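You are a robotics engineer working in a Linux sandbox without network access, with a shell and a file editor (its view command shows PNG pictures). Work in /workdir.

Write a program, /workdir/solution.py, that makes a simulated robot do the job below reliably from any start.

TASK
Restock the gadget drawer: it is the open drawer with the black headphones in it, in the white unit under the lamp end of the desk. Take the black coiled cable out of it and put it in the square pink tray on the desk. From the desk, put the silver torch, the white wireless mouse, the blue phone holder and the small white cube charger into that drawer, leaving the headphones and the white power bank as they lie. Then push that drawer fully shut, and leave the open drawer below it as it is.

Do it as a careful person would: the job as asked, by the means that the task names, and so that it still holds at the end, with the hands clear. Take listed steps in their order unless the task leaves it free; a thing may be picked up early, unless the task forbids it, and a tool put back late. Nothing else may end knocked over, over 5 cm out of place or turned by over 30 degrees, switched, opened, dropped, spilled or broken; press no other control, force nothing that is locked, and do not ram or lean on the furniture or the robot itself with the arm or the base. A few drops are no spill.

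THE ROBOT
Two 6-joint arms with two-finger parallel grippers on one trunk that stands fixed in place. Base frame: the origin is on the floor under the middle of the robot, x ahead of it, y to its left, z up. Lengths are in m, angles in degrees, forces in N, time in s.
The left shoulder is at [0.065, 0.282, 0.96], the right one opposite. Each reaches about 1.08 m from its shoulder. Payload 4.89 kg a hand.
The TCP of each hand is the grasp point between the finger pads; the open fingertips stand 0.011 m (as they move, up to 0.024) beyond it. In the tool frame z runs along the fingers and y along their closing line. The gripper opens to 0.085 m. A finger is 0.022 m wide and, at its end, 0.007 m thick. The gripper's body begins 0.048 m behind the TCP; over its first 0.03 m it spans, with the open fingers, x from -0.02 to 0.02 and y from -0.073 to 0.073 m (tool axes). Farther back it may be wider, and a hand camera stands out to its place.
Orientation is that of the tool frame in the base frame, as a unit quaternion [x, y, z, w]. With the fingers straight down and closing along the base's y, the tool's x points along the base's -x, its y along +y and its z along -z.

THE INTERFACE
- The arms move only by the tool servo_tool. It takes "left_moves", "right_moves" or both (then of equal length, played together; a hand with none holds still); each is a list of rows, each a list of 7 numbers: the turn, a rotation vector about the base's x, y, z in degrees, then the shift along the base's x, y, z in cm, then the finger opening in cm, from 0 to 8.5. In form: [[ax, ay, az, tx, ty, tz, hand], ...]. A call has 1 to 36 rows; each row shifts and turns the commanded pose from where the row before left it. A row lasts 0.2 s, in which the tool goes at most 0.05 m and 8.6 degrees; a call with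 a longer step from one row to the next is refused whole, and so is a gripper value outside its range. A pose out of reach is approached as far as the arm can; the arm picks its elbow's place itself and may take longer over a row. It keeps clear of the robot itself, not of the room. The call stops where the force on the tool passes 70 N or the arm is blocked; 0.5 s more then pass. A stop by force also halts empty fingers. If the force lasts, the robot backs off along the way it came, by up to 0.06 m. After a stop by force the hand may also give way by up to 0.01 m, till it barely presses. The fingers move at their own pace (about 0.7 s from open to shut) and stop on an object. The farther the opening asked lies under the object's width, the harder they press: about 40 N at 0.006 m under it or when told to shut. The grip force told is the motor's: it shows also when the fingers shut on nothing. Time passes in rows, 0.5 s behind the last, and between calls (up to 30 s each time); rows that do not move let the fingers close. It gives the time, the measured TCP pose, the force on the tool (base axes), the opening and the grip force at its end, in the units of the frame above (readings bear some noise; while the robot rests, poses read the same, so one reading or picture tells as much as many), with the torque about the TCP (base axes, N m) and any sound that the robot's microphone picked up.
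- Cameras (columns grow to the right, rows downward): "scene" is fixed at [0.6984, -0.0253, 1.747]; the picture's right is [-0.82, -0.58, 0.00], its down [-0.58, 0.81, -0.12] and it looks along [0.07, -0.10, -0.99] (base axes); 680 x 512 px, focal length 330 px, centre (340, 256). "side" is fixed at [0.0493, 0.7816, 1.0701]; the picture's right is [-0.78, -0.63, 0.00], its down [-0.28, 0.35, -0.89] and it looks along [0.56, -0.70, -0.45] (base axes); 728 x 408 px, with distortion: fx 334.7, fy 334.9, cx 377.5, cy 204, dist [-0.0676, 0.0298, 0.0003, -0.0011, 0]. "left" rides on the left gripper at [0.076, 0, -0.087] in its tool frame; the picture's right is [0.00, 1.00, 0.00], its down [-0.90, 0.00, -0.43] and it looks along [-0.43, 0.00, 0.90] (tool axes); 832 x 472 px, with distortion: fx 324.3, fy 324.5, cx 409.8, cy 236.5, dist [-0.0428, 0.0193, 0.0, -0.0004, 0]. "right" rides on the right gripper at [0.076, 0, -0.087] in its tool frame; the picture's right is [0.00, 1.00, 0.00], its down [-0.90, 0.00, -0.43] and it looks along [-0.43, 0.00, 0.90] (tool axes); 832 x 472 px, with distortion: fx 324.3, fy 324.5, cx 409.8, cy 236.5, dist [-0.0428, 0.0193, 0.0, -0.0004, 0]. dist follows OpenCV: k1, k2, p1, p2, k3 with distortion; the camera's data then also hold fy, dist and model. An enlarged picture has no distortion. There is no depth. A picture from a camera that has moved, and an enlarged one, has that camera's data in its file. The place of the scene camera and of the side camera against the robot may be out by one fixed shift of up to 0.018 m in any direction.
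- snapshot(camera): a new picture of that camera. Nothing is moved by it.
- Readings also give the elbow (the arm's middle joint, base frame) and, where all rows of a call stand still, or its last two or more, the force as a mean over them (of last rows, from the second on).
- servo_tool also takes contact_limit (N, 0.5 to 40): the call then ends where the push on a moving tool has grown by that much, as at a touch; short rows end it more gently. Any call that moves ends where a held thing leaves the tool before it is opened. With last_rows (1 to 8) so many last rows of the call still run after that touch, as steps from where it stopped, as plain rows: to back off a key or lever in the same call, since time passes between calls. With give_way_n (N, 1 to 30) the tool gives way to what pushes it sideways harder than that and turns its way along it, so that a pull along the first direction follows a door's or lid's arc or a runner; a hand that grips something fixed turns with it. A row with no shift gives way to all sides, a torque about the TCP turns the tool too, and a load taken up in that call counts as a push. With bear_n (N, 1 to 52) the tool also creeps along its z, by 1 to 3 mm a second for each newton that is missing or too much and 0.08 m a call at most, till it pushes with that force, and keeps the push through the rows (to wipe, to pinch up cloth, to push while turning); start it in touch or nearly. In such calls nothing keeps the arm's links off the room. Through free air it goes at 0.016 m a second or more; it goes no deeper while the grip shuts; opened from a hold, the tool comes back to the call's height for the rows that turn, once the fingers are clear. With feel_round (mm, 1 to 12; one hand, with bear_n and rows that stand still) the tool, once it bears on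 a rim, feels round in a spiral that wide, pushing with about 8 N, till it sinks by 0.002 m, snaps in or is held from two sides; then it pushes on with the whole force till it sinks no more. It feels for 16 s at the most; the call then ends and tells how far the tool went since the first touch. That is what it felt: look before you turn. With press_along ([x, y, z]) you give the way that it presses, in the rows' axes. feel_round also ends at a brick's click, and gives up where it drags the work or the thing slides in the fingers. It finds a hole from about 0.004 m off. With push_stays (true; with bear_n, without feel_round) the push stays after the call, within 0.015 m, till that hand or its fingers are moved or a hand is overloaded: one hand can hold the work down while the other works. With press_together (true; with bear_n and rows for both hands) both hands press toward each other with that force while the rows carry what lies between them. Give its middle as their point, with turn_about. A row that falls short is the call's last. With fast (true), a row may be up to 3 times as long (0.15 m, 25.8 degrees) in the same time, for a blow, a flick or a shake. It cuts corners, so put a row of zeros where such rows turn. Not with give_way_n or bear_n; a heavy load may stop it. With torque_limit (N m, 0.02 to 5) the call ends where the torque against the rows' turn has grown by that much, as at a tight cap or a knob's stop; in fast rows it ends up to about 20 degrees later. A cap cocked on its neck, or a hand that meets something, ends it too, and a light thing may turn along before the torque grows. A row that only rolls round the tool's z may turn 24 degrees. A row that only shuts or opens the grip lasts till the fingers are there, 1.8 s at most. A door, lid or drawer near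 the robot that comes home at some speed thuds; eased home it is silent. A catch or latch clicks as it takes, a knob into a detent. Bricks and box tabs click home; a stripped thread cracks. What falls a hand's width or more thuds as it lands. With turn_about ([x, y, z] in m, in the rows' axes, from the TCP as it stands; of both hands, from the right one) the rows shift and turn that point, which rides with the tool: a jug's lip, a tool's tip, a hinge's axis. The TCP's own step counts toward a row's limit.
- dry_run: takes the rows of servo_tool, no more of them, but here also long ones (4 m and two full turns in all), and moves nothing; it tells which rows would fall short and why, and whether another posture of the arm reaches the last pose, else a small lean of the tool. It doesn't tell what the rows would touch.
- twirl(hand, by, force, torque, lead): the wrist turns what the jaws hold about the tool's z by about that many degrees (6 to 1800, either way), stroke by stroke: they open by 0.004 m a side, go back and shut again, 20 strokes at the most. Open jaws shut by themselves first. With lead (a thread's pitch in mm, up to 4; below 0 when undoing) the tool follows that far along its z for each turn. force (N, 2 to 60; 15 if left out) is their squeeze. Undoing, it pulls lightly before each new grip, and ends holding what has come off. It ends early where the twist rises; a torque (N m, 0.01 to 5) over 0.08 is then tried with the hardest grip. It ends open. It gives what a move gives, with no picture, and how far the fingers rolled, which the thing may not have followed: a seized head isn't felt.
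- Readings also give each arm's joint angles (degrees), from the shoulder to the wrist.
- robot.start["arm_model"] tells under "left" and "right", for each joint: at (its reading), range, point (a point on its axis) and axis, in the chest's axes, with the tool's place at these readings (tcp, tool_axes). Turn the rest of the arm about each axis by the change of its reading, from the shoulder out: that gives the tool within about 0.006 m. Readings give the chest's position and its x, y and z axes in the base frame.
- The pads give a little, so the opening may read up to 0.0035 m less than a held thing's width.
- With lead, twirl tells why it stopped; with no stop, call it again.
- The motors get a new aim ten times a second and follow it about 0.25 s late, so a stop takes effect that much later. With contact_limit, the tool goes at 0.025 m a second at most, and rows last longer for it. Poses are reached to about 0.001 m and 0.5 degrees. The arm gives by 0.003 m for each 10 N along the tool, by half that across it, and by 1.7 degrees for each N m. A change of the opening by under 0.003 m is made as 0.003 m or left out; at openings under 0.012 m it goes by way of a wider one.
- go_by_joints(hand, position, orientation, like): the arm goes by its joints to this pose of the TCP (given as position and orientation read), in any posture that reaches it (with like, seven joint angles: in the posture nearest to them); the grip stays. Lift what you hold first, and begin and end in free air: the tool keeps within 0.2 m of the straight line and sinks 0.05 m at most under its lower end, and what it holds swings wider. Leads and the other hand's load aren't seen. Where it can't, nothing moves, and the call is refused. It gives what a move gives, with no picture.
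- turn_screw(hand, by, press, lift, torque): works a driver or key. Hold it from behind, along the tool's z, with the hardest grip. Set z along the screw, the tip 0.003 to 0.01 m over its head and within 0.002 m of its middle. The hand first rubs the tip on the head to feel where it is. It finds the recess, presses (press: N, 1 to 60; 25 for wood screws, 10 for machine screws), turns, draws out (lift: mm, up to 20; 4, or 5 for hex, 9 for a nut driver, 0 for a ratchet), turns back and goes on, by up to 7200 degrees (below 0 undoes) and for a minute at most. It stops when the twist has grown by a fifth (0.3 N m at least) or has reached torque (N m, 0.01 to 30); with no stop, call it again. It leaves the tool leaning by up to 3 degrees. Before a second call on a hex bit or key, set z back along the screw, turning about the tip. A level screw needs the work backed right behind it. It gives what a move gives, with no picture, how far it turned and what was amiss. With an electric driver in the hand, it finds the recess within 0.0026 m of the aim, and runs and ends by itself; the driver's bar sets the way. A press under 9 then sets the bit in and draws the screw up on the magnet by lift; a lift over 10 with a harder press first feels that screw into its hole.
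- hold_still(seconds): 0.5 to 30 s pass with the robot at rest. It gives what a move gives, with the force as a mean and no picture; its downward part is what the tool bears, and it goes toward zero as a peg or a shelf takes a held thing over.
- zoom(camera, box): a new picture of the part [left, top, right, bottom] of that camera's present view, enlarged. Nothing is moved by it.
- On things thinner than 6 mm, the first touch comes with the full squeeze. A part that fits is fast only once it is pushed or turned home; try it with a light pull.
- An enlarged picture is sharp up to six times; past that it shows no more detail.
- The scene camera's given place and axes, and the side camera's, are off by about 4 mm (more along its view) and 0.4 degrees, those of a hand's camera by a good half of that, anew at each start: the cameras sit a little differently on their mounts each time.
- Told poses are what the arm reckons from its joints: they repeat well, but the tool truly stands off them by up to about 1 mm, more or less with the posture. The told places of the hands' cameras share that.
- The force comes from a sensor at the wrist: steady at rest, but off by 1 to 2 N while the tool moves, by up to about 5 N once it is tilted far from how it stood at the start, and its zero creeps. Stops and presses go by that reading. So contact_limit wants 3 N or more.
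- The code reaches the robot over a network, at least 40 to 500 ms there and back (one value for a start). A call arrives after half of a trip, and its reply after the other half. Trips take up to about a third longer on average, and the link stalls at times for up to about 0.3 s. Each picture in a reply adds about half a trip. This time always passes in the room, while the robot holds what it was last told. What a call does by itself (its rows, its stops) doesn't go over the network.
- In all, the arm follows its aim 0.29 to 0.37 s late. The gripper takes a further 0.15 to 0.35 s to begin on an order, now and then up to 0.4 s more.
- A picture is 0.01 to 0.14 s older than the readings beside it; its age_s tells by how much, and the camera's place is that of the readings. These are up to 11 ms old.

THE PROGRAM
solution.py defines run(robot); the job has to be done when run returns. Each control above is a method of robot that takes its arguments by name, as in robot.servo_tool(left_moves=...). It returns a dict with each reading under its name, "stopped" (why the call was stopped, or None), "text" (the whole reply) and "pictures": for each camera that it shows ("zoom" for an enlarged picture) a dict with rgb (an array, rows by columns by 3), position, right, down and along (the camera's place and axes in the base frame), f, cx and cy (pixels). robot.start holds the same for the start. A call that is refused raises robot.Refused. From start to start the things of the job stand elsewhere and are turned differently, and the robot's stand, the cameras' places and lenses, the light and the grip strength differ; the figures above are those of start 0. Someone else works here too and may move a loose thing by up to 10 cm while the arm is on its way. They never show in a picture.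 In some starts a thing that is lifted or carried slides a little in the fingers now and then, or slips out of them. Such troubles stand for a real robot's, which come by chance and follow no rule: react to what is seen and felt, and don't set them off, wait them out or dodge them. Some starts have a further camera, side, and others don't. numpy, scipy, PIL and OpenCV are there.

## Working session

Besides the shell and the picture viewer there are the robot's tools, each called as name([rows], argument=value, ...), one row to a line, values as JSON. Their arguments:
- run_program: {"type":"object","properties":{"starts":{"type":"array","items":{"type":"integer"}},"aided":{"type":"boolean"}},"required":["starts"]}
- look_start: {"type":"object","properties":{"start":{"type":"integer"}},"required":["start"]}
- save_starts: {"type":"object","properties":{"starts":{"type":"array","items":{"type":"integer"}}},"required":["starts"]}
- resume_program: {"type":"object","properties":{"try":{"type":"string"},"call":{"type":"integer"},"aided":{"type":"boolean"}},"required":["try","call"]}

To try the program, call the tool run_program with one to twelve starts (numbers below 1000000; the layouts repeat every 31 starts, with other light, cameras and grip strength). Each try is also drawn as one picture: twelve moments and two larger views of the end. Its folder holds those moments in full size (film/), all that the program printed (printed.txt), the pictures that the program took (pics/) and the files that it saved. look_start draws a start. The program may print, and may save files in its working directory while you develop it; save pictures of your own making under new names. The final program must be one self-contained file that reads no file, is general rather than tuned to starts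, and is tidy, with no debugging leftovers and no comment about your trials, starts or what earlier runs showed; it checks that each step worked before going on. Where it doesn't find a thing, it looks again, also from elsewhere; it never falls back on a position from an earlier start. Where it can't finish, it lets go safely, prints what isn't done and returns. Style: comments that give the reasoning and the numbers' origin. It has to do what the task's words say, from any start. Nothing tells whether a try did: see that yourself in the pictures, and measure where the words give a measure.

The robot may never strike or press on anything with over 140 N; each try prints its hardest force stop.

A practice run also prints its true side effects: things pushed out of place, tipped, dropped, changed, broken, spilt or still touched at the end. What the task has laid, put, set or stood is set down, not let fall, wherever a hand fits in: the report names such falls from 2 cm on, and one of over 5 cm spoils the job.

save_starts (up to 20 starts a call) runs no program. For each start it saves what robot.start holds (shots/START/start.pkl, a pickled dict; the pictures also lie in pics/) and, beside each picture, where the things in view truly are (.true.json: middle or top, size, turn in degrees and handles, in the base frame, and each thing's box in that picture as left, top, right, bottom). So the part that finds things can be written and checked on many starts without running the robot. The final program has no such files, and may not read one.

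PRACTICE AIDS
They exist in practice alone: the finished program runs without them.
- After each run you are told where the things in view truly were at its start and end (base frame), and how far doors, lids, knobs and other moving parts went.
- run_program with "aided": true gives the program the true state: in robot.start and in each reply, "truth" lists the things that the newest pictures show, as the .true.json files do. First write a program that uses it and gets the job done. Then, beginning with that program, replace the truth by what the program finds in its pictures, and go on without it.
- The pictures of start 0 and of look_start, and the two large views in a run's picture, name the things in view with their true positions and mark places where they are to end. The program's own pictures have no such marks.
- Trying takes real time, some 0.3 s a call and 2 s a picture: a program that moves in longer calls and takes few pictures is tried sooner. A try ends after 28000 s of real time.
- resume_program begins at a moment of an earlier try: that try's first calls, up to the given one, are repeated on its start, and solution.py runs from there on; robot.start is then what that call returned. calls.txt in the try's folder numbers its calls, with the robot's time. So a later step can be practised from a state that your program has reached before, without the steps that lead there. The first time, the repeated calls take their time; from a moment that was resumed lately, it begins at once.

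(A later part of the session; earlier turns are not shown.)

run_program(starts=[43,44,45,46,47,48,49,50], aided=true)

```text
start 43: the program ran to its end; ended at 380 s after 183 calls; force stops 0; side effects: none; picture: runs/018_start43/film.png
truly, at the start (base frame, m): coiled cable middle [0.374, 0.239, 0.294], turned -139.0 degrees; pink tray top [0.825, -0.12, 0.737], turned -90.0 degrees; torch middle [0.756, -0.565, 0.756], turned -129.0 degrees; inside of the left unit middle drawer top [0.575, 0.2, 0.287], turned -90.0 degrees; white wireless mouse middle [0.778, -0.378, 0.751], turned 21.0 degrees; blue phone holder middle [0.79, 0.049, 0.745], turned 109.0 degrees; small white charger middle [0.929, 0.056, 0.747], turned 163.0 degrees; left unit middle drawer middle [0.558, 0.2, 0.331], slid to 0.41 (shut 0.0, open 0.42); wireless mouse scroll wheel middle [0.803, -0.369, 0.756], turned to 0.0 degrees (shut 0.0, open 360.0); lid middle [0.94, 0.31, 0.944], turned -90.0 degrees; sticky notes middle [0.79, 0.28, 0.739], turned -82.0 degrees; marker pen middle [0.82, 0.14, 0.743], turned -20.0 degrees; water bottle middle [0.94, 0.31, 0.84], turned -90.0 degrees; pink tray middle [0.825, -0.12, 0.749], turned -90.0 degrees; mug middle [1.0, 0.2, 0.781], turned 50.0 degrees; rechargeable battery middle [0.997, -0.5, 0.745], turned -94.0 degrees
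truly, at the end (base frame, m): coiled cable middle [0.822, -0.116, 0.745], turned -37.0 degrees; pink tray top [0.825, -0.12, 0.737], turned -90.0 degrees; torch middle [0.85, 0.267, 0.309], turned -1.0 degrees; white wireless mouse middle [0.954, 0.2, 0.304], turned 180.0 degrees; blue phone holder middle [0.834, 0.207, 0.298], turned 1.0 degrees; small white charger middle [0.942, 0.13, 0.3], turned 180.0 degrees; left unit middle drawer middle [0.968, 0.2, 0.331], slid to -0.0 (shut 0.0, open 0.42)
truly, parts that move: left unit middle drawer slides from 0 (shut) to 420 (open) mm: 410 at the start, -0 to 410 on the way, -0 at the end; wireless mouse scroll wheel turns from 0 (shut) to 360 (open) degrees: 0 at the start, 0 to 0 on the way, 0 at the end; tester key slides from 0 (shut) to 2 (open) mm: -0 at the start, -0 to -0 on the way, -0 at the end; battery charger switch slides from 0 (shut) to 12 (open) mm: 0 at the start, 0 to 0 on the way, 0 at the end; left unit second drawer slides from 0 (shut) to 420 (open) mm: 401.3 at the start, 401.3 to 401.3 on the way, 401.3 at the end; lavalier microphone box lid turns from 0 (shut) to 170 (open) degrees: -0 at the start, -0 to -0 on the way, -0 at the end; waste bin bail turns from 0 (shut) to 120 (open) degrees: -0 at the start, -0 to -0 on the way, -0 at the end; left unit top drawer slides from 0 (shut) to 420 (open) mm: 0 at the start, 0 to 0 on the way, 0 at the end
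The drawer is restocked and shut.

start 44: the program ran to its end; ended at 21 s after 15 calls; force stops 0; side effects: none; picture: runs/018_start44/film.png
truly, at the start (base frame, m): coiled cable middle [0.462, 0.387, 0.294], turned -91.0 degrees; pink tray top [0.925, -0.02, 0.737], turned -90.0 degrees; torch middle [0.927, -0.426, 0.756], turned 93.0 degrees; inside of the left unit middle drawer top [0.675, 0.3, 0.287], turned -90.0 degrees; white wireless mouse middle [0.894, -0.256, 0.751], turned 36.0 degrees; blue phone holder middle [0.927, 0.116, 0.745], turned 47.0 degrees; small white charger middle [0.989, 0.316, 0.747], turned -75.0 degrees; left unit middle drawer middle [0.658, 0.3, 0.331], slid to 0.41 (shut 0.0, open 0.42)
truly, at the end (base frame, m): coiled cable middle [0.462, 0.387, 0.294], turned -91.0 degrees; pink tray top [0.925, -0.02, 0.737], turned -90.0 degrees; torch middle [0.927, -0.426, 0.756], turned 93.0 degrees; inside of the left unit middle drawer top [0.675, 0.3, 0.287], turned -90.0 degrees; white wireless mouse middle [0.894, -0.256, 0.751], turned 36.0 degrees; blue phone holder middle [0.927, 0.116, 0.745], turned 47.0 degrees; small white charger middle [0.989, 0.316, 0.747], turned -75.0 degrees; left unit middle drawer middle [0.658, 0.3, 0.331], slid to 0.41 (shut 0.0, open 0.42); pink tray middle [0.925, -0.02, 0.749], turned -90.0 degrees; wireless mouse scroll wheel middle [0.916, -0.24, 0.756], turned to 0.0 degrees (shut 0.0, open 360.0); marker pen middle [0.92, 0.24, 0.743], turned -20.0 degrees
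truly, parts that move: left unit middle drawer slides from 0 (shut) to 420 (open) mm: 410 at the start, 410 to 410 on the way, 410 at the end; wireless mouse scroll wheel turns from 0 (shut) to 360 (open) degrees: 0 at the start, 0 to 0 on the way, 0 at the end
Giving up: the left hand has no clear way
Not done: the black coiled cable is not in the pink tray; the silver torch is not in the drawer; the white wireless mouse is not in the drawer; the blue phone holder is not in the drawer; the small white cube charger is not in the drawer; the drawer is not shut

start 45: the program ran to its end; ended at 327 s after 162 calls; force stops 0; side effects: none; picture: runs/018_start45/film.png
truly, at the start (base frame, m): coiled cable middle [0.463, 0.367, 0.294], turned 32.0 degrees; pink tray top [0.825, -0.02, 0.737], turned -90.0 degrees; torch middle [0.837, -0.464, 0.756], turned -33.0 degrees; inside of the left unit middle drawer top [0.575, 0.3, 0.287], turned -90.0 degrees; white wireless mouse middle [0.782, -0.188, 0.751], turned 67.0 degrees; blue phone holder middle [0.819, 0.157, 0.745], turned -41.0 degrees; small white charger middle [0.712, 0.262, 0.747], turned -126.0 degrees; left unit middle drawer middle [0.558, 0.3, 0.331], slid to 0.41 (shut 0.0, open 0.42); sticky notes middle [0.79, 0.38, 0.739], turned -82.0 degrees; lid middle [0.94, 0.41, 0.944], turned -90.0 degrees; water bottle middle [0.94, 0.41, 0.84], turned -90.0 degrees; wireless mouse scroll wheel middle [0.792, -0.163, 0.756], turned to 0.0 degrees (shut 0.0, open 360.0); marker pen middle [0.82, 0.24, 0.743], turned -20.0 degrees; pink tray middle [0.825, -0.02, 0.749], turned -90.0 degrees; mug middle [1.0, 0.3, 0.781], turned 50.0 degrees
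truly, at the end (base frame, m): coiled cable middle [0.817, -0.019, 0.745], turned -33.0 degrees; pink tray top [0.825, -0.02, 0.737], turned -90.0 degrees; torch middle [0.839, 0.368, 0.309], turned -1.0 degrees; white wireless mouse middle [0.958, 0.302, 0.304], turned 176.0 degrees; blue phone holder middle [0.84, 0.308, 0.298], turned -91.0 degrees; small white charger middle [0.965, 0.188, 0.3], turned 0.0 degrees; left unit middle drawer middle [0.968, 0.3, 0.331], slid to -0.0 (shut 0.0, open 0.42)
truly, parts that move: left unit middle drawer slides from 0 (shut) to 420 (open) mm: 410 at the start, -0 to 410 on the way, -0 at the end; wireless mouse scroll wheel turns from 0 (shut) to 360 (open) degrees: 0 at the start, 0 to 0 on the way, -0 at the end; tester key slides from 0 (shut) to 2 (open) mm: -0 at the start, -0 to -0 on the way, -0 at the end; battery charger switch slides from 0 (shut) to 12 (open) mm: 0 at the start, 0 to 0 on the way, 0 at the end; left unit second drawer slides from 0 (shut) to 420 (open) mm: 401.3 at the start, 401.3 to 401.3 on the way, 401.3 at the end; lavalier microphone box lid turns from 0 (shut) to 170 (open) degrees: -0 at the start, -0 to -0 on the way, -0 at the end; waste bin bail turns from 0 (shut) to 120 (open) degrees: -0 at the start, -0 to -0 on the way, -0 at the end; brown microphone carton lid turns from 0 (shut) to 170 (open) degrees: -0 at the start, -0 to -0 on the way, -0 at the end
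The drawer is restocked and shut.

start 46: the program ran to its end; ended at 531 s after 238 calls; force stops 0; side effects: none; picture: runs/018_start46/film.png
truly, at the start (base frame, m): coiled cable middle [0.424, 0.295, 0.294], turned -147.0 degrees; pink tray top [0.825, -0.12, 0.737], turned -90.0 degrees; torch middle [0.798, -0.293, 0.756], turned 35.0 degrees; inside of the left unit middle drawer top [0.575, 0.2, 0.287], turned -90.0 degrees; white wireless mouse middle [0.722, -0.454, 0.751], turned 80.0 degrees; blue phone holder middle [0.752, 0.023, 0.745], turned 20.0 degrees; small white charger middle [0.713, -0.067, 0.747], turned 106.0 degrees; left unit middle drawer middle [0.558, 0.2, 0.331], slid to 0.41 (shut 0.0, open 0.42); sticky notes middle [0.79, 0.28, 0.739], turned -82.0 degrees; pink tray middle [0.825, -0.12, 0.749], turned -90.0 degrees; lid middle [0.94, 0.31, 0.944], turned -90.0 degrees; wireless mouse scroll wheel middle [0.727, -0.428, 0.756], turned to 0.0 degrees (shut 0.0, open 360.0); marker pen middle [0.82, 0.14, 0.743], turned -20.0 degrees; water bottle middle [0.94, 0.31, 0.84], turned -90.0 degrees
truly, at the end (base frame, m): coiled cable middle [0.831, -0.106, 0.745], turned 160.0 degrees; pink tray top [0.825, -0.12, 0.737], turned -90.0 degrees; torch middle [0.848, 0.265, 0.309], turned 0.0 degrees; white wireless mouse middle [0.957, 0.198, 0.304], turned 0.0 degrees; blue phone holder middle [0.83, 0.202, 0.298], turned -90.0 degrees; small white charger middle [0.936, 0.126, 0.3], turned 0.0 degrees; left unit middle drawer middle [0.968, 0.2, 0.331], slid to 0.0 (shut 0.0, open 0.42)
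truly, parts that move: left unit middle drawer slides from 0 (shut) to 420 (open) mm: 410 at the start, -0 to 410 on the way, 0 at the end; wireless mouse scroll wheel turns from 0 (shut) to 360 (open) degrees: 0 at the start, 0 to 0 on the way, 0 at the end; tester key slides from 0 (shut) to 2 (open) mm: -0 at the start, -0 to -0 on the way, -0 at the end; battery charger switch slides from 0 (shut) to 12 (open) mm: 0 at the start, 0 to 0 on the way, 0 at the end; left unit second drawer slides from 0 (shut) to 420 (open) mm: 401.3 at the start, 401.3 to 401.3 on the way, 401.3 at the end; left unit top drawer slides from 0 (shut) to 420 (open) mm: 0 at the start, 0 to 0 on the way, 0 at the end; waste bin bail turns from 0 (shut) to 120 (open) degrees: -0 at the start, -0 to -0 on the way, -0 at the end; lavalier microphone box lid turns from 0 (shut) to 170 (open) degrees: -0 at the start, -0 to -0 on the way, -0 at the end
Trouble: the fingers did not close on the white wireless mouse as they should
The drawer is restocked and shut.

start 47: the program ran to its end; ended at 356 s after 161 calls; force stops 0; side effects: none; picture: runs/018_start47/film.png
truly, at the start (base frame, m): coiled cable middle [0.5, 0.339, 0.294], turned -38.0 degrees; pink tray top [0.875, -0.02, 0.737], turned -90.0 degrees; torch middle [0.941, -0.227, 0.756], turned -49.0 degrees; inside of the left unit middle drawer top [0.625, 0.3, 0.287], turned -90.0 degrees; white wireless mouse middle [0.791, -0.185, 0.751], turned -43.0 degrees; blue phone holder middle [0.761, 0.086, 0.745], turned 86.0 degrees; small white charger middle [0.837, 0.124, 0.747], turned -23.0 degrees; left unit middle drawer middle [0.608, 0.3, 0.331], slid to 0.41 (shut 0.0, open 0.42);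 wireless mouse scroll wheel middle [0.811, -0.204, 0.756], turned to 0.0 degrees (shut 0.0, open 360.0); pink tray middle [0.875, -0.02, 0.749], turned -90.0 degrees; sticky notes middle [0.84, 0.38, 0.739], turned -82.0 degrees
truly, at the end (base frame, m): coiled cable middle [0.867, -0.016, 0.745], turned -26.0 degrees; pink tray top [0.875, -0.02, 0.737], turned -90.0 degrees; torch middle [0.923, 0.366, 0.309], turned 0.0 degrees; white wireless mouse middle [0.995, 0.281, 0.304], turned -90.0 degrees; blue phone holder middle [0.886, 0.306, 0.298], turned -90.0 degrees; small white charger middle [1.066, 0.293, 0.3], turned -90.0 degrees; left unit middle drawer middle [1.018, 0.3, 0.331], slid to -0.0 (shut 0.0, open 0.42)
truly, parts that move: left unit middle drawer slides from 0 (shut) to 420 (open) mm: 410 at the start, -0 to 410 on the way, -0 at the end; wireless mouse scroll wheel turns from 0 (shut) to 360 (open) degrees: 0 at the start, 0 to 0 on the way, 0 at the end; tester key slides from 0 (shut) to 2 (open) mm: -0 at the start, -0 to -0 on the way, -0 at the end; battery charger switch slides from 0 (shut) to 12 (open) mm: 0 at the start, 0 to 0 on the way, 0 at the end; left unit second drawer slides from 0 (shut) to 420 (open) mm: 401.3 at the start, 401.3 to 401.3 on the way, 401.3 at the end; waste bin bail turns from 0 (shut) to 120 (open) degrees: -0 at the start, -0 to -0 on the way, -0 at the end; left unit top drawer slides from 0 (shut) to 420 (open) mm: 0 at the start, 0 to 0 on the way, 0 at the end; left unit fourth drawer slides from 0 (shut) to 420 (open) mm: 0 at the start, 0 to 0 on the way, 0 at the end
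The drawer is restocked and shut.

start 48: the program ran to its end; ended at 346 s after 171 calls; force stops 0; side effects: none; picture: runs/018_start48/film.png
truly, at the start (base frame, m): coiled cable middle [0.419, 0.317, 0.294], turned -153.0 degrees; pink tray top [0.875, -0.07, 0.737], turned -90.0 degrees; torch middle [0.879, -0.472, 0.756], turned -30.0 degrees; inside of the left unit middle drawer top [0.625, 0.25, 0.287], turned -90.0 degrees; white wireless mouse middle [0.778, -0.235, 0.751], turned 75.0 degrees; blue phone holder middle [0.786, 0.085, 0.745], turned -10.0 degrees; small white charger middle [0.948, 0.116, 0.747], turned -97.0 degrees; left unit middle drawer middle [0.608, 0.25, 0.331], slid to 0.41 (shut 0.0, open 0.42); lid middle [0.99, 0.36, 0.944], turned -90.0 degrees; sticky notes middle [0.84, 0.33, 0.739], turned -82.0 degrees; water bottle middle [0.99, 0.36, 0.84], turned -90.0 degrees; marker pen middle [0.87, 0.19, 0.743], turned -20.0 degrees; wireless mouse scroll wheel middle [0.785, -0.209, 0.756], turned to 0.0 degrees (shut 0.0, open 360.0); mug middle [1.05, 0.25, 0.781], turned 50.0 degrees; pink tray middle [0.875, -0.07, 0.749], turned -90.0 degrees
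truly, at the end (base frame, m): coiled cable middle [0.871, -0.071, 0.745], turned -32.0 degrees; pink tray top [0.875, -0.07, 0.737], turned -90.0 degrees; torch middle [0.897, 0.317, 0.309], turned -1.0 degrees; white wireless mouse middle [1.011, 0.248, 0.304], turned 178.0 degrees; blue phone holder middle [0.881, 0.256, 0.298], turned -90.0 degrees; small white charger middle [0.988, 0.177, 0.3], turned 179.0 degrees; left unit middle drawer middle [1.018, 0.25, 0.331], slid to -0.0 (shut 0.0, open 0.42)
truly, parts that move: left unit middle drawer slides from 0 (shut) to 420 (open) mm: 410 at the start, -0 to 410 on the way, -0 at the end; wireless mouse scroll wheel turns from 0 (shut) to 360 (open) degrees: 0 at the start, 0 to 0 on the way, -0 at the end; tester key slides from 0 (shut) to 2 (open) mm: -0 at the start, -0 to -0 on the way, -0 at the end; battery charger switch slides from 0 (shut) to 12 (open) mm: 0 at the start, 0 to 0 on the way, 0 at the end; left unit second drawer slides from 0 (shut) to 420 (open) mm: 401.3 at the start, 401.3 to 401.3 on the way, 401.3 at the end; lavalier microphone box lid turns from 0 (shut) to 170 (open) degrees: -0 at the start, -0 to -0 on the way, -0 at the end; waste bin bail turns from 0 (shut) to 120 (open) degrees: -0 at the start, -0 to -0 on the way, -0 at the end; brown microphone carton lid turns from 0 (shut) to 170 (open) degrees: -0 at the start, -0 to -0 on the way, -0 at the end
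The drawer is restocked and shut.

start 49: the program ran to its end; ended at 351 s after 186 calls; force stops 0; side effects: none; picture: runs/018_start49/film.png
truly, at the start (base frame, m): coiled cable middle [0.47, 0.28, 0.294], turned -40.0 degrees; pink tray top [0.875, -0.12, 0.737], turned -90.0 degrees; torch middle [0.946, -0.382, 0.756], turned 67.0 degrees; inside of the left unit middle drawer top [0.625, 0.2, 0.287], turned -90.0 degrees; white wireless mouse middle [0.789, -0.393, 0.751], turned 147.0 degrees; blue phone holder middle [0.779, 0.004, 0.745], turned 57.0 degrees; small white charger middle [0.93, 0.047, 0.747], turned 136.0 degrees; left unit middle drawer middle [0.608, 0.2, 0.331], slid to 0.41 (shut 0.0, open 0.42); wireless mouse scroll wheel middle [0.767, -0.378, 0.756], turned to 0.0 degrees (shut 0.0, open 360.0); sticky notes middle [0.84, 0.28, 0.739], turned -82.0 degrees; pink tray middle [0.875, -0.12, 0.749], turned -90.0 degrees; lid middle [0.99, 0.31, 0.944], turned -90.0 degrees; marker pen middle [0.87, 0.14, 0.743], turned -20.0 degrees
truly, at the end (base frame, m): coiled cable middle [0.878, -0.117, 0.745], turned 152.0 degrees; pink tray top [0.875, -0.12, 0.737], turned -90.0 degrees; torch middle [0.891, 0.268, 0.309], turned -1.0 degrees; white wireless mouse middle [1.004, 0.201, 0.304], turned -180.0 degrees; blue phone holder middle [0.891, 0.207, 0.298], turned -90.0 degrees; small white charger middle [0.996, 0.13, 0.3], turned -180.0 degrees; left unit middle drawer middle [1.018, 0.2, 0.331], slid to 0.0 (shut 0.0, open 0.42)
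truly, parts that move: left unit middle drawer slides from 0 (shut) to 420 (open) mm: 410 at the start, -0 to 410 on the way, 0 at the end; wireless mouse scroll wheel turns from 0 (shut) to 360 (open) degrees: 0 at the start, 0 to 0 on the way, -0 at the end; tester key slides from 0 (shut) to 2 (open) mm: -0 at the start, -0 to -0 on the way, -0 at the end; battery charger switch slides from 0 (shut) to 12 (open) mm: 0 at the start, 0 to 0 on the way, 0 at the end; watch band box lid turns from 0 (shut) to 170 (open) degrees: -0 at the start, -0 to -0 on the way, -0 at the end; left unit second drawer slides from 0 (shut) to 420 (open) mm: 401.3 at the start, 401.3 to 401.3 on the way, 401.3 at the end; left unit top drawer slides from 0 (shut) to 420 (open) mm: 0 at the start, 0 to 0 on the way, 0 at the end; waste bin bail turns from 0 (shut) to 120 (open) degrees: -0 at the start, -0 to -0 on the way, -0 at the end
The drawer is restocked and shut.

start 50: the program ran to its end; ended at 323 s after 170 calls; force stops 0; side effects: none; picture: runs/018_start50/film.png
truly, at the start (base frame, m): coiled cable middle [0.441, 0.325, 0.294], turned 25.0 degrees; pink tray top [0.875, -0.02, 0.737], turned -90.0 degrees; torch middle [0.84, -0.445, 0.756], turned 169.0 degrees; inside of the left unit middle drawer top [0.625, 0.3, 0.287], turned -90.0 degrees; white wireless mouse middle [0.815, -0.15, 0.751], turned -90.0 degrees; blue phone holder middle [0.859, 0.111, 0.745], turned 90.0 degrees; small white charger middle [0.934, 0.093, 0.747], turned -157.0 degrees; left unit middle drawer middle [0.608, 0.3, 0.331], slid to 0.41 (shut 0.0, open 0.42); wireless mouse scroll wheel middle [0.815, -0.177, 0.756], turned to 0.0 degrees (shut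 0.0, open 360.0); sticky notes middle [0.84, 0.38, 0.739], turned -82.0 degrees; lid middle [0.99, 0.41, 0.944], turned -90.0 degrees; marker pen middle [0.87, 0.24, 0.743], turned -20.0 degrees; pink tray middle [0.875, -0.02, 0.749], turned -90.0 degrees; water bottle middle [0.99, 0.41, 0.84], turned -90.0 degrees
truly, at the end (base frame, m): coiled cable middle [0.883, -0.023, 0.745], turned 143.0 degrees; pink tray top [0.875, -0.02, 0.737], turned -90.0 degrees; torch middle [0.882, 0.36, 0.309], turned -1.0 degrees; white wireless mouse middle [0.998, 0.293, 0.304], turned -2.0 degrees; blue phone holder middle [0.875, 0.299, 0.298], turned 90.0 degrees; small white charger middle [1.002, 0.179, 0.3], turned 180.0 degrees; left unit middle drawer middle [1.018, 0.3, 0.331], slid to -0.0 (shut 0.0, open 0.42)
truly, parts that move: left unit middle drawer slides from 0 (shut) to 420 (open) mm: 410 at the start, -0 to 410 on the way, -0 at the end; wireless mouse scroll wheel turns from 0 (shut) to 360 (open) degrees: 0 at the start, 0 to 0 on the way, -0 at the end; tester key slides from 0 (shut) to 2 (open) mm: -0 at the start, -0 to -0 on the way, -0 at the end; battery charger switch slides from 0 (shut) to 12 (open) mm: 0 at the start, 0 to 0 on the way, 0 at the end; left unit second drawer slides from 0 (shut) to 420 (open) mm: 401.3 at the start, 401.3 to 401.3 on the way, 401.3 at the end; waste bin bail turns from 0 (shut) to 120 (open) degrees: -0 at the start, -0 to -0 on the way, -0 at the end; left unit top drawer slides from 0 (shut) to 420 (open) mm: 0 at the start, 0 to 0 on the way, 0 at the end; left unit fourth drawer slides from 0 (shut) to 420 (open) mm: 0 at the start, 0 to 0 on the way, 0 at the end
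The drawer is restocked and shut.
```

```bash
cd /workdir && sed -n 268,400p dev/p1_core.py; cat dev/p2c.py
```

```text
    def stance(self):
        axes = Rotation.from_quat(self.reading("orientation")).as_matrix()
        angles = Rotation.from_matrix(axes @ FINGERS_DOWN).as_euler("ZYX", degrees=True)
        return self.unwound(np.r_[self.reading("position"), angles * [1, -1, 1]])

    def posture(self, stances):
        """Solves the arm, elbow up as it starts, for an array of stances.

        Returns a cost that grows toward the end of its reach (infinite beyond it or a joint's
        range), balls round its wrist and forearm, and its heading.
        """
        axes = tool_axes(stances)
        fingers = axes[..., 2]
        centre = stances[..., :3] - self.tool * fingers
        x, y, _ = np.moveaxis(centre - self.shoulder, -1, 0)
        heading = np.arctan2(y, x) - np.arcsin(np.clip(self.offset / np.hypot(x, y), -1, 1))
        out = np.stack([np.cos(heading), np.sin(heading), 0 * heading], -1)
        across = np.cross([0, 0, 1], out)
        link = np.cross(fingers, across)
        link /= np.linalg.norm(link, axis=-1, keepdims=True)
        knuckle = centre - self.wrist * link
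        wrist = knuckle - self.offset * across
        radial, rise = ((wrist - self.shoulder) * out).sum(-1), wrist[..., 2] - self.shoulder[2]
        cos_bend = ((radial ** 2 + rise ** 2 - self.upper ** 2 - self.fore ** 2)
                    / (2 * self.upper * self.fore))
        bend = np.arccos(np.clip(cos_bend, -1, 1))
        lift = np.arctan2(radial, rise) - np.arctan2(self.fore * np.sin(bend),
                                                     self.upper + self.fore * np.cos(bend))
        elbow = self.shoulder + self.upper * (np.sin(lift)[..., None] * out
                                              + np.cos(lift)[..., None] * [0, 0, 1])
        flex = lift + bend + np.arctan2(link[..., 2], (link * out).sum(-1))
        spin = np.arccos(np.clip(-(axes[..., 0] * link).sum(-1), -1, 1))
        lift, bend, flex, spin = np.degrees([lift, bend, flex, spin])
        balls = np.stack([(centre + knuckle) / 2, knuckle, (knuckle + wrist) / 2, wrist,
                          0.75 * wrist + 0.25 * elbow, (wrist + elbow) / 2, elbow], -2)
        # The limits keep some degrees off the ends of the joints' ranges, and the wrist off the
        # plate that the arms stand on.
        at_plate = ((balls[..., 0] < np.interp(balls[..., 2], [0.64, 0.70], [0.16, 0.235]))
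                    & (abs(balls[..., 2] - 0.78) < 0.135))
        fits = ((bend > 11) & (bend < 158) & (lift < 109) & (flex < 255) & (spin < 168)
                & ~at_plate[..., :4].any(-1))
        cost = (np.maximum(0, 32 - bend) / 10) ** 2 + (np.maximum(0, spin - 100) / 60) ** 2
        return np.where(fits, cost, np.inf), balls, np.degrees(heading)

    def unwound(self, stance):
        """The same stance with the yaw that the last joint reaches without passing its stop."""
        heading = self.posture(stance)[2]
        stance = stance.copy()
        stance[..., 3] = heading + wrap(stance[..., 3] - heading)
        return stance

    def room(self, world, stances, opening, load=None, headroom=0.002):
        """Cost of the postures, and the least clearance of hand, wrist and load in each."""
        cost, links, _ = self.posture(stances)
        room = np.zeros(cost.shape)
        fits = np.isfinite(cost)
        balls = hand_balls(opening)
        if load is not None:
            balls = np.vstack([balls, np.c_[load, np.zeros(len(load))]])
        chosen = stances[fits]
        points = chosen[:, None, :3] + balls[:, :3] @ np.swapaxes(tool_axes(chosen), -1, -2)
        points = np.concatenate([points, links[fits]], 1)
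        radius = np.r_[balls[:, 3], np.full(links.shape[-2], 0.06)]
        points[..., 2] -= radius + headroom
        room[fits] = (world.clearance(points) - radius).min(-1, initial=1.0)
        return cost, room

    def rows(self, path, step):
        """Rows for servo_tool through the stances of a path, easing in and out of each leg."""
        stances = [path[0]]
        for a, b in zip(path, path[1:]):
            size = max(np.linalg.norm(b[:3] - a[:3]) / step, np.abs(b[3:] - a[3:]).sum() / 8.0)
            if size > 0.02:
                ramp = [0.4] if size > 1.5 else []
                count = max(1, int(np.ceil(size - 2 * sum(ramp))))
                share = np.cumsum(ramp + [1.0] * count + ramp)
                stances += [a + (b - a) * part for part in share / share[-1]]
        stances = np.array(stances if len(stances) > 1 else stances * 2)
        axes = tool_axes(stances)
        turns = Rotation.from_matrix(axes[1:] @ np.swapaxes(axes[:-1], 1, 2))
        return np.c_[turns.as_rotvec(degrees=True), np.diff(stances[:, :3], axis=0) * 100,
                     np.full(len(turns), self.opening * 100)].tolist()

    def can_follow(self, path):
        """Asks the robot itself, which knows its own body better than the model above."""
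        rows = self.rows(path, 0.045)
        if len(rows) > 36:
            rows = self.merged(rows, -(-len(rows) // 36))
        reply = self.link.robot.dry_run(**{f"{self.name}_moves": rows})
        return "fall short" not in reply["text"]

    @staticmethod
    def merged(rows, count):
        result = []
        for first in range(0, len(rows), count):
            part = np.array(rows[first:first + count])
            turn = Rotation.identity()
            for row in part:
                turn = Rotation.from_rotvec(row[:3], degrees=True) * turn
            result.append([*turn.as_rotvec(degrees=True), *part[:, 3:6].sum(0), part[-1, 6]])
        return np.array(result).tolist()

    def follow(self, path, step=0.045, **options):
        """Moves through the stances. False if the robot stopped or fell short on the way."""
        rows = self.rows([self.stance] + [self.unwound(stance) for stance in path], step)
        for first in range(0, len(rows), 36):
            reply = self.link.servo(**{f"{self.name}_moves": rows[first:first + 36]}, **options)
            if reply["stopped"] or "out of reach" in reply["text"]:
                return False
        return True

    def set_opening(self, opening):
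        self.opening = float(np.clip(opening, 0, 0.085))
        self.link.servo(**{f"{self.name}_moves": [[0, 0, 0, 0, 0, 0, self.opening * 100]]})

    def grips(self):
        """Whether the fingers press on something. Shut, they also press on each other."""
        return self.reading("gripper_force") > 2 and self.reading("gripper_width") > 0.003


class Link:
    """The robot, with its latest readings."""

    def __init__(self, robot):
        self.robot, self.state = robot, robot.start

    def servo(self, **arguments):
        self.state = self.robot.servo_tool(**arguments)
        return self.state


# ----------------------------------------------------------------------------------------------
# Finding things
# ----------------------------------------------------------------------------------------------
STEP = 0.004                  # of the rough search; the soft maps forgive half of it
MOVED = 0.12                  # how far round its last place a thing is sought: 10 cm and a margin
SURE = 0.12                   # likeness over the least that it takes to overrule what was known
# The plainest things come first: what they explain is not taken for a white thing later.
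ON_DESK = (TRAY, MUG, BOTTLE, HOLDER, MOUSE, CABLE, TORCH, CHARGER)
IN_DRAWER = (HEADPHONES, POWER_BANK, CABLE, HOLDER, MOUSE, TORCH, CHARGER)


def size_of(name):
    return np.linalg.norm(THINGS[name].outline, axis=1).max()


def sheets_round(views, pose, reach, soft=False):
    """Sheets of the surface round a pose, from those views that are near enough to count."""
    distances = [np.linalg.norm(view.position - pose[:3]) for view in views]
    return [Sheet(view, pose[2], pose[:2] - reach, pose[:2] + reach, soft)
            for view, distance in zip(views, distances) if distance < 1.6 * min(distances)]


def fit_near(name, views, pose):
    """The fit of a thing nearest to a pose, and its likeness."""
    reach = size_of(name) + 0.05 + min(THINGS[name].height, 0.1)
    return refined(LOOKS[name].parts, sheets_round(views, pose, reach), pose, size_of(name))


def apart(name, pose, other):
    """The farthest that a point of the thing lies from where it would in the other pose."""
    turn = np.radians(wrap(pose[3] - other[3], LOOKS[name].period))
    return np.linalg.norm(pose[:3] - other[:3]) + abs(turn) * size_of(name)


class Eyes:
    """Takes pictures, and keeps the room up to date with them."""

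    def __init__(self, link, room):
        self.link, self.room = link, room
        self.cameras = {}
        self.ratings = {}         # the likeness with which each thing was last seen
        self.misses = []          # names of things that were sought in vain
        self.mistakes = []        # (name, pose) where a thing turned out not to be

    def look(self, arm):
        picture = self.link.robot.snapshot(camera=arm.name)["pictures"][arm.name]
        camera = self.cameras.setdefault(arm.name, Camera(picture))
        opening = arm.reading("gripper_width")
        if opening > 0.083:
            camera.calibrate(picture)
        return View(camera, picture, opening)

    # The furniture --------------------------------------------------------------------------
    def find_furniture(self, views):
        """Seeks an open drawer anywhere in the left arm's reach, then the desk's edge behind it."""
        area = WALL_Z, (0.05, -0.3), (0.9, 0.8)
        poses = grid(np.arange(0.15, 0.6, 0.005), np.arange(-0.05, 0.55, 0.005), [DRAWER_Z],
                     np.arange(-12, 12.1, 1.5))
        starts = rough_fits(DRAWER_LOOKS, [Sheet(view, *area, True) for view in views], poses, 0.25, most=12)
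        sheets = [Sheet(view, *area) for view in views]
        drawer, rating = max((refined(DRAWER_LOOKS, sheets, start, 0.25) for start in starts),
                             key=lambda fit: fit[1])
        poses = np.array([np.r_[to_world(drawer, [x, 0]), DESK_Z, drawer[3]]
                          for x in np.arange(0.2, 0.5, 0.001)])
        ratings = likeness(DESK_LOOKS, sheets_round(views, poses[150] - [0, 0.4, 0, 0], 0.35), poses)
        if min(rating, ratings.max()) < 0.3:
            return False
        self.room.drawer, self.room.desk = drawer, poses[ratings.argmax()]
        return True

    def drawer_gap(self, view):
        """How far the lower edge of the drawer's front is seen to stand out from the unit."""
        gaps = np.arange(-0.02, 0.3, 0.001)
        poses = np.array([np.r_[to_world(self.room.desk, [OVERHANG - gap, 0]), self.room.drawer[2:]]
                          for gap in gaps])
        return gaps[likeness(SHUT_LOOKS, sheets_round([view], poses[150], 0.25), poses).argmax()]

    # One thing ------------------------------------------------------------------------------
    def doubt(self, name):
        """Rates poses down that reach into other things, proved wrong, or are far from the last."""
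        last = self.room.poses.get(name)
        world = self.room.heights(name, clutter=False)
        outline = along_outline(THINGS[name].outline, 0.02)
        points = np.vstack([0.85 * outline, 0.4 * outline[::2]])

        def rate(poses):
            under = world.height[world.cells(to_world(poses[:, None], points))]
            total = 0.6 * (abs(under - poses[:, 2:3]) > 0.006).mean(1)
            if last is not None:
                total += 0.08 * (np.linalg.norm(poses[:, :3] - last[:3], axis=1) > 0.025)
            for thing, pose in self.mistakes:
                total += 0.15 * (thing == name) * (np.linalg.norm(poses[:, :3] - pose[:3], axis=1) < 0.02)
            return total

        return rate

    def find(self, name, views, sheets, places):
        """The likeliest pose of a thing near any of the places, with its likeness."""
        looks, size, z = LOOKS[name], size_of(name), sheets[0].z
        colour, side, least = looks.hint
        promise = 0
        for sheet in sheets:
            zoom = sheet.altitude / (sheet.altitude - THINGS[name].height / 2)
            hint = sheet.mean_near(colour, side, (as_complex(places) - sheet.nadir) * zoom)
            promise += sheet.vote(as_complex(places)) * (hint - least)
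        places = places[promise > 0]
        if not len(places):
            return None, 0.0
        turns = np.linspace(0, looks.period, 1 + int(np.radians(looks.period) * size / 0.009), False)
        poses = np.empty((len(places), len(turns), 4), np.float32)
        poses[..., :2], poses[..., 2], poses[..., 3] = places[:, None], z, turns
        doubt, fits = self.doubt(name), []
        for start in rough_fits(looks.parts, sheets, poses.reshape(-1, 4), size, looks.period, doubt=doubt):
            start[2] = z
            pose, rating = fit_near(name, views, start)
            fits.append((pose, rating - doubt(pose[None])[0]))
        pose, rating = max(fits, key=lambda fit: fit[1])
        if name != TRAY and self.room.floor_at(pose) != z:
            pose[2] = self.room.floor_at(pose)
            pose = fit_near(name, views, pose)[0]
        return pose, rating

    def find_near(self, name, view, pose):
        steps = np.arange(-MOVED, MOVED, STEP)
        centre = np.r_[pose[:2], DESK_Z if pose[2] > WALL_Z else DRAWER_Z]
        sheets = sheets_round([view], centre, MOVED + 0.13, soft=True)
        return self.find(name, [view], sheets, pose[:2] + grid(steps, steps))

    def fit_at(self, name, view, pose):
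        """The fit nearest to a pose, its likeness, and the share of the thing that is in sight."""
        outline = at_height(to_world(pose, THINGS[name].outline), pose[2] + THINGS[name].height / 2)
        in_sight = cv2.remap(view.unhidden, view.project(outline[None]), None, cv2.INTER_NEAREST)
        return (*fit_near(name, [view], pose), in_sight.mean())

    def least(self, name):
        """The likeness asked of a thing. Each time that it is missed, a little less will do."""
        return LOOKS[name].least - 0.04 * min(self.misses.count(name), 3)

    def note(self, name, pose, rating, margin=0.0):
        """Believes a fit if it is good enough, and says whether it was."""
        good = rating >= self.least(name) + margin
        if good:
            self.room.poses[name], self.ratings[name] = pose, rating
        return good

    def forget(self, name, mistaken=False):
        pose = self.room.poses.pop(name, None)
        self.room.set_down.discard(name)
        if mistaken and pose is not None:
            self.misses.append(name)
            self.mistakes.append((name, pose))

    def update(self, name, view):
        """Finds a thing anew in a close picture. It may have been moved since the last one."""
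        if not self.note(name, *self.find_near(name, view, self.room.poses[name])):
            self.forget(name, mistaken=True)
        self.refresh(view, name)

    def still_there(self, name, view):
        pose, rating, _ = self.fit_at(name, view, self.room.poses[name])
        return rating > 0.8 * self.least(name) and apart(name, pose, self.room.poses[name]) < 0.01

    def confirm(self, name, view):
        """Looks at a thing that was set down. A white one may be lost in the glare of a white floor."""
        self.refresh(view, name)
        pose = self.room.poses[name]
        fit, rating = fit_near(name, [view], pose)
        other, better = self.find_near(name, view, pose)
        if better > max(rating, self.least(name)) + SURE:
            fit, rating = other, better
        if not self.note(name, fit, rating) and name not in (TORCH, CHARGER):
            self.forget(name)

    def update_held(self, held, stance, view):
        """The cable turns a little in the fingers, and has only millimetres to spare in the tray."""
        pose = held.pose_at(stance)
        if held.name == CABLE:
            # It can only turn about the pinch; without that limit one plug passes for the other.
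            play = np.arange(-2, 3) * 0.001
            slips = grid(play, play, [0], np.arange(-18, 19), [0], [0])
            poses = held.pose_at(stance + slips)
            ratings = likeness(LOOKS[CABLE].parts, sheets_round([view], pose, 0.13), poses)
            held.pose, held.stance = poses[np.argmax(ratings - 0.0003 * slips[:, 3] ** 2)], stance
        view.hide(held.name, pose)
        self.refresh(view)

    # All things -----------------------------------------------------------------------------
    def refresh(self, view, skip=None):
        """Notes which of the things close under the camera have clearly been moved."""
        for name, pose in list(self.room.poses.items()):
            offset = view.position - pose[:3]
            if name in (skip, MUG, BOTTLE) or not np.hypot(*offset[:2]) / 1.2 < offset[2] < 0.45:
                continue
            fit, rating, in_sight = self.fit_at(name, view, pose)
            if in_sight < 0.6:
                continue
            if rating < LOOKS[name].least + SURE:
                other, better = self.find_near(name, view, pose)
                if better > rating + 2 * SURE:
                    fit, rating = other, better
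            if apart(name, fit, pose) > max(0.012 if in_sight > 0.9 else 0.03, size_of(name) / 5):
                self.note(name, fit, rating, SURE)

    def survey(self, views, names, frame, x_range, y_range):
        """Seeks things all over a part of a surface. Of two fits of a thing the better one counts."""
        corners = to_world(frame, rectangle(*x_range, *y_range))
        sheets = [Sheet(view, frame[2], corners.min(0) - 0.08, corners.max(0) + 0.14, soft=True)
                  for view in views]
        places = to_world(frame, grid(np.arange(*x_range, STEP), np.arange(*y_range, STEP)))
        for name in names:
            pose, rating = self.find(name, views, sheets, places)
            if name not in self.room.poses or rating > self.ratings[name]:
                self.note(name, pose, rating)

    def survey_drawer(self, views, names):
        room = self.room
        sheet = Sheet(views[0], WALL_Z, room.drawer[:2] - 0.25, room.drawer[:2] + 0.35)
        drawer, rating = refined(DRAWER_LOOKS, [sheet], room.drawer, 0.25)
        if rating > 0.4:
            room.drawer = drawer
        depth = to_local(room.drawer, room.desk)[0]
        self.survey(views, [name for name in IN_DRAWER if name in names], room.drawer,
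                    (0.025, depth), (-0.135, 0.135))

    def survey_desk(self, views, names):
        """Covers the desk as far as the arms reach."""
        self.survey(views, [name for name in ON_DESK if name in names], self.room.desk,
                    (-0.01, 0.37), (-0.95, 0.19))
        self.mark_clutter(views)

    def mark_clutter(self, views):
        """Whatever else on the desk is not plain white."""
        cells = HeightMap.ORIGIN + HeightMap.CELL * np.indices(HeightMap.SHAPE).transpose(1, 2, 0)
        x, y = np.moveaxis(to_local(self.room.desk, cells), -1, 0)
        chosen = (x > 0.012) & (x < 0.45) & (y > -1.0) & (y < 0.175)
        cells = cells[chosen]
        places = as_complex(cells)
        votes = marks = 1e-6
        for view in views:
            sheet = Sheet(view, DESK_Z, cells.min(0) - 0.03, cells.max(0) + 0.03)
            covered = np.zeros_like(sheet.seen)
            for name, pose in self.room.poses.items():
                if pose[2] >= DESK_Z:
                    sheet.cover(covered, to_world(pose, THINGS[name].outline), THINGS[name].height)
            free = np.float32(1) - cv2.dilate(covered, np.ones((15, 15)))
            odd = np.max([sheet.maps[name] for name in ("dark", "gaudy", "rose", "blue", "green", "busy")], 0)
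            sheet.keep("free", free)
            sheet.keep("odd", free * (odd - np.float32(sheet.ZERO)) / sheet.ONE)
            lifted = (places - sheet.nadir) * sheet.altitude / (sheet.altitude - 0.008)
            votes += sheet.vote(places) * sheet.mean_near("free", 0.003, lifted)
            marks += sheet.vote(places) * sheet.mean_near("odd", 0.003, lifted)
        mask = np.zeros(HeightMap.SHAPE, np.uint8)
        mask[chosen] = marks > 0.6 * votes + 1e-5
        # Closing fills a white pen between its edges; opening drops the mere outline of a flat mat.
        for operation, cells in ((cv2.MORPH_CLOSE, 11), (cv2.MORPH_OPEN, 7)):
            mask = cv2.morphologyEx(mask, operation, cv2.getStructuringElement(cv2.MORPH_ELLIPSE, (cells, cells)))
        self.room.clutter = mask > 0
```

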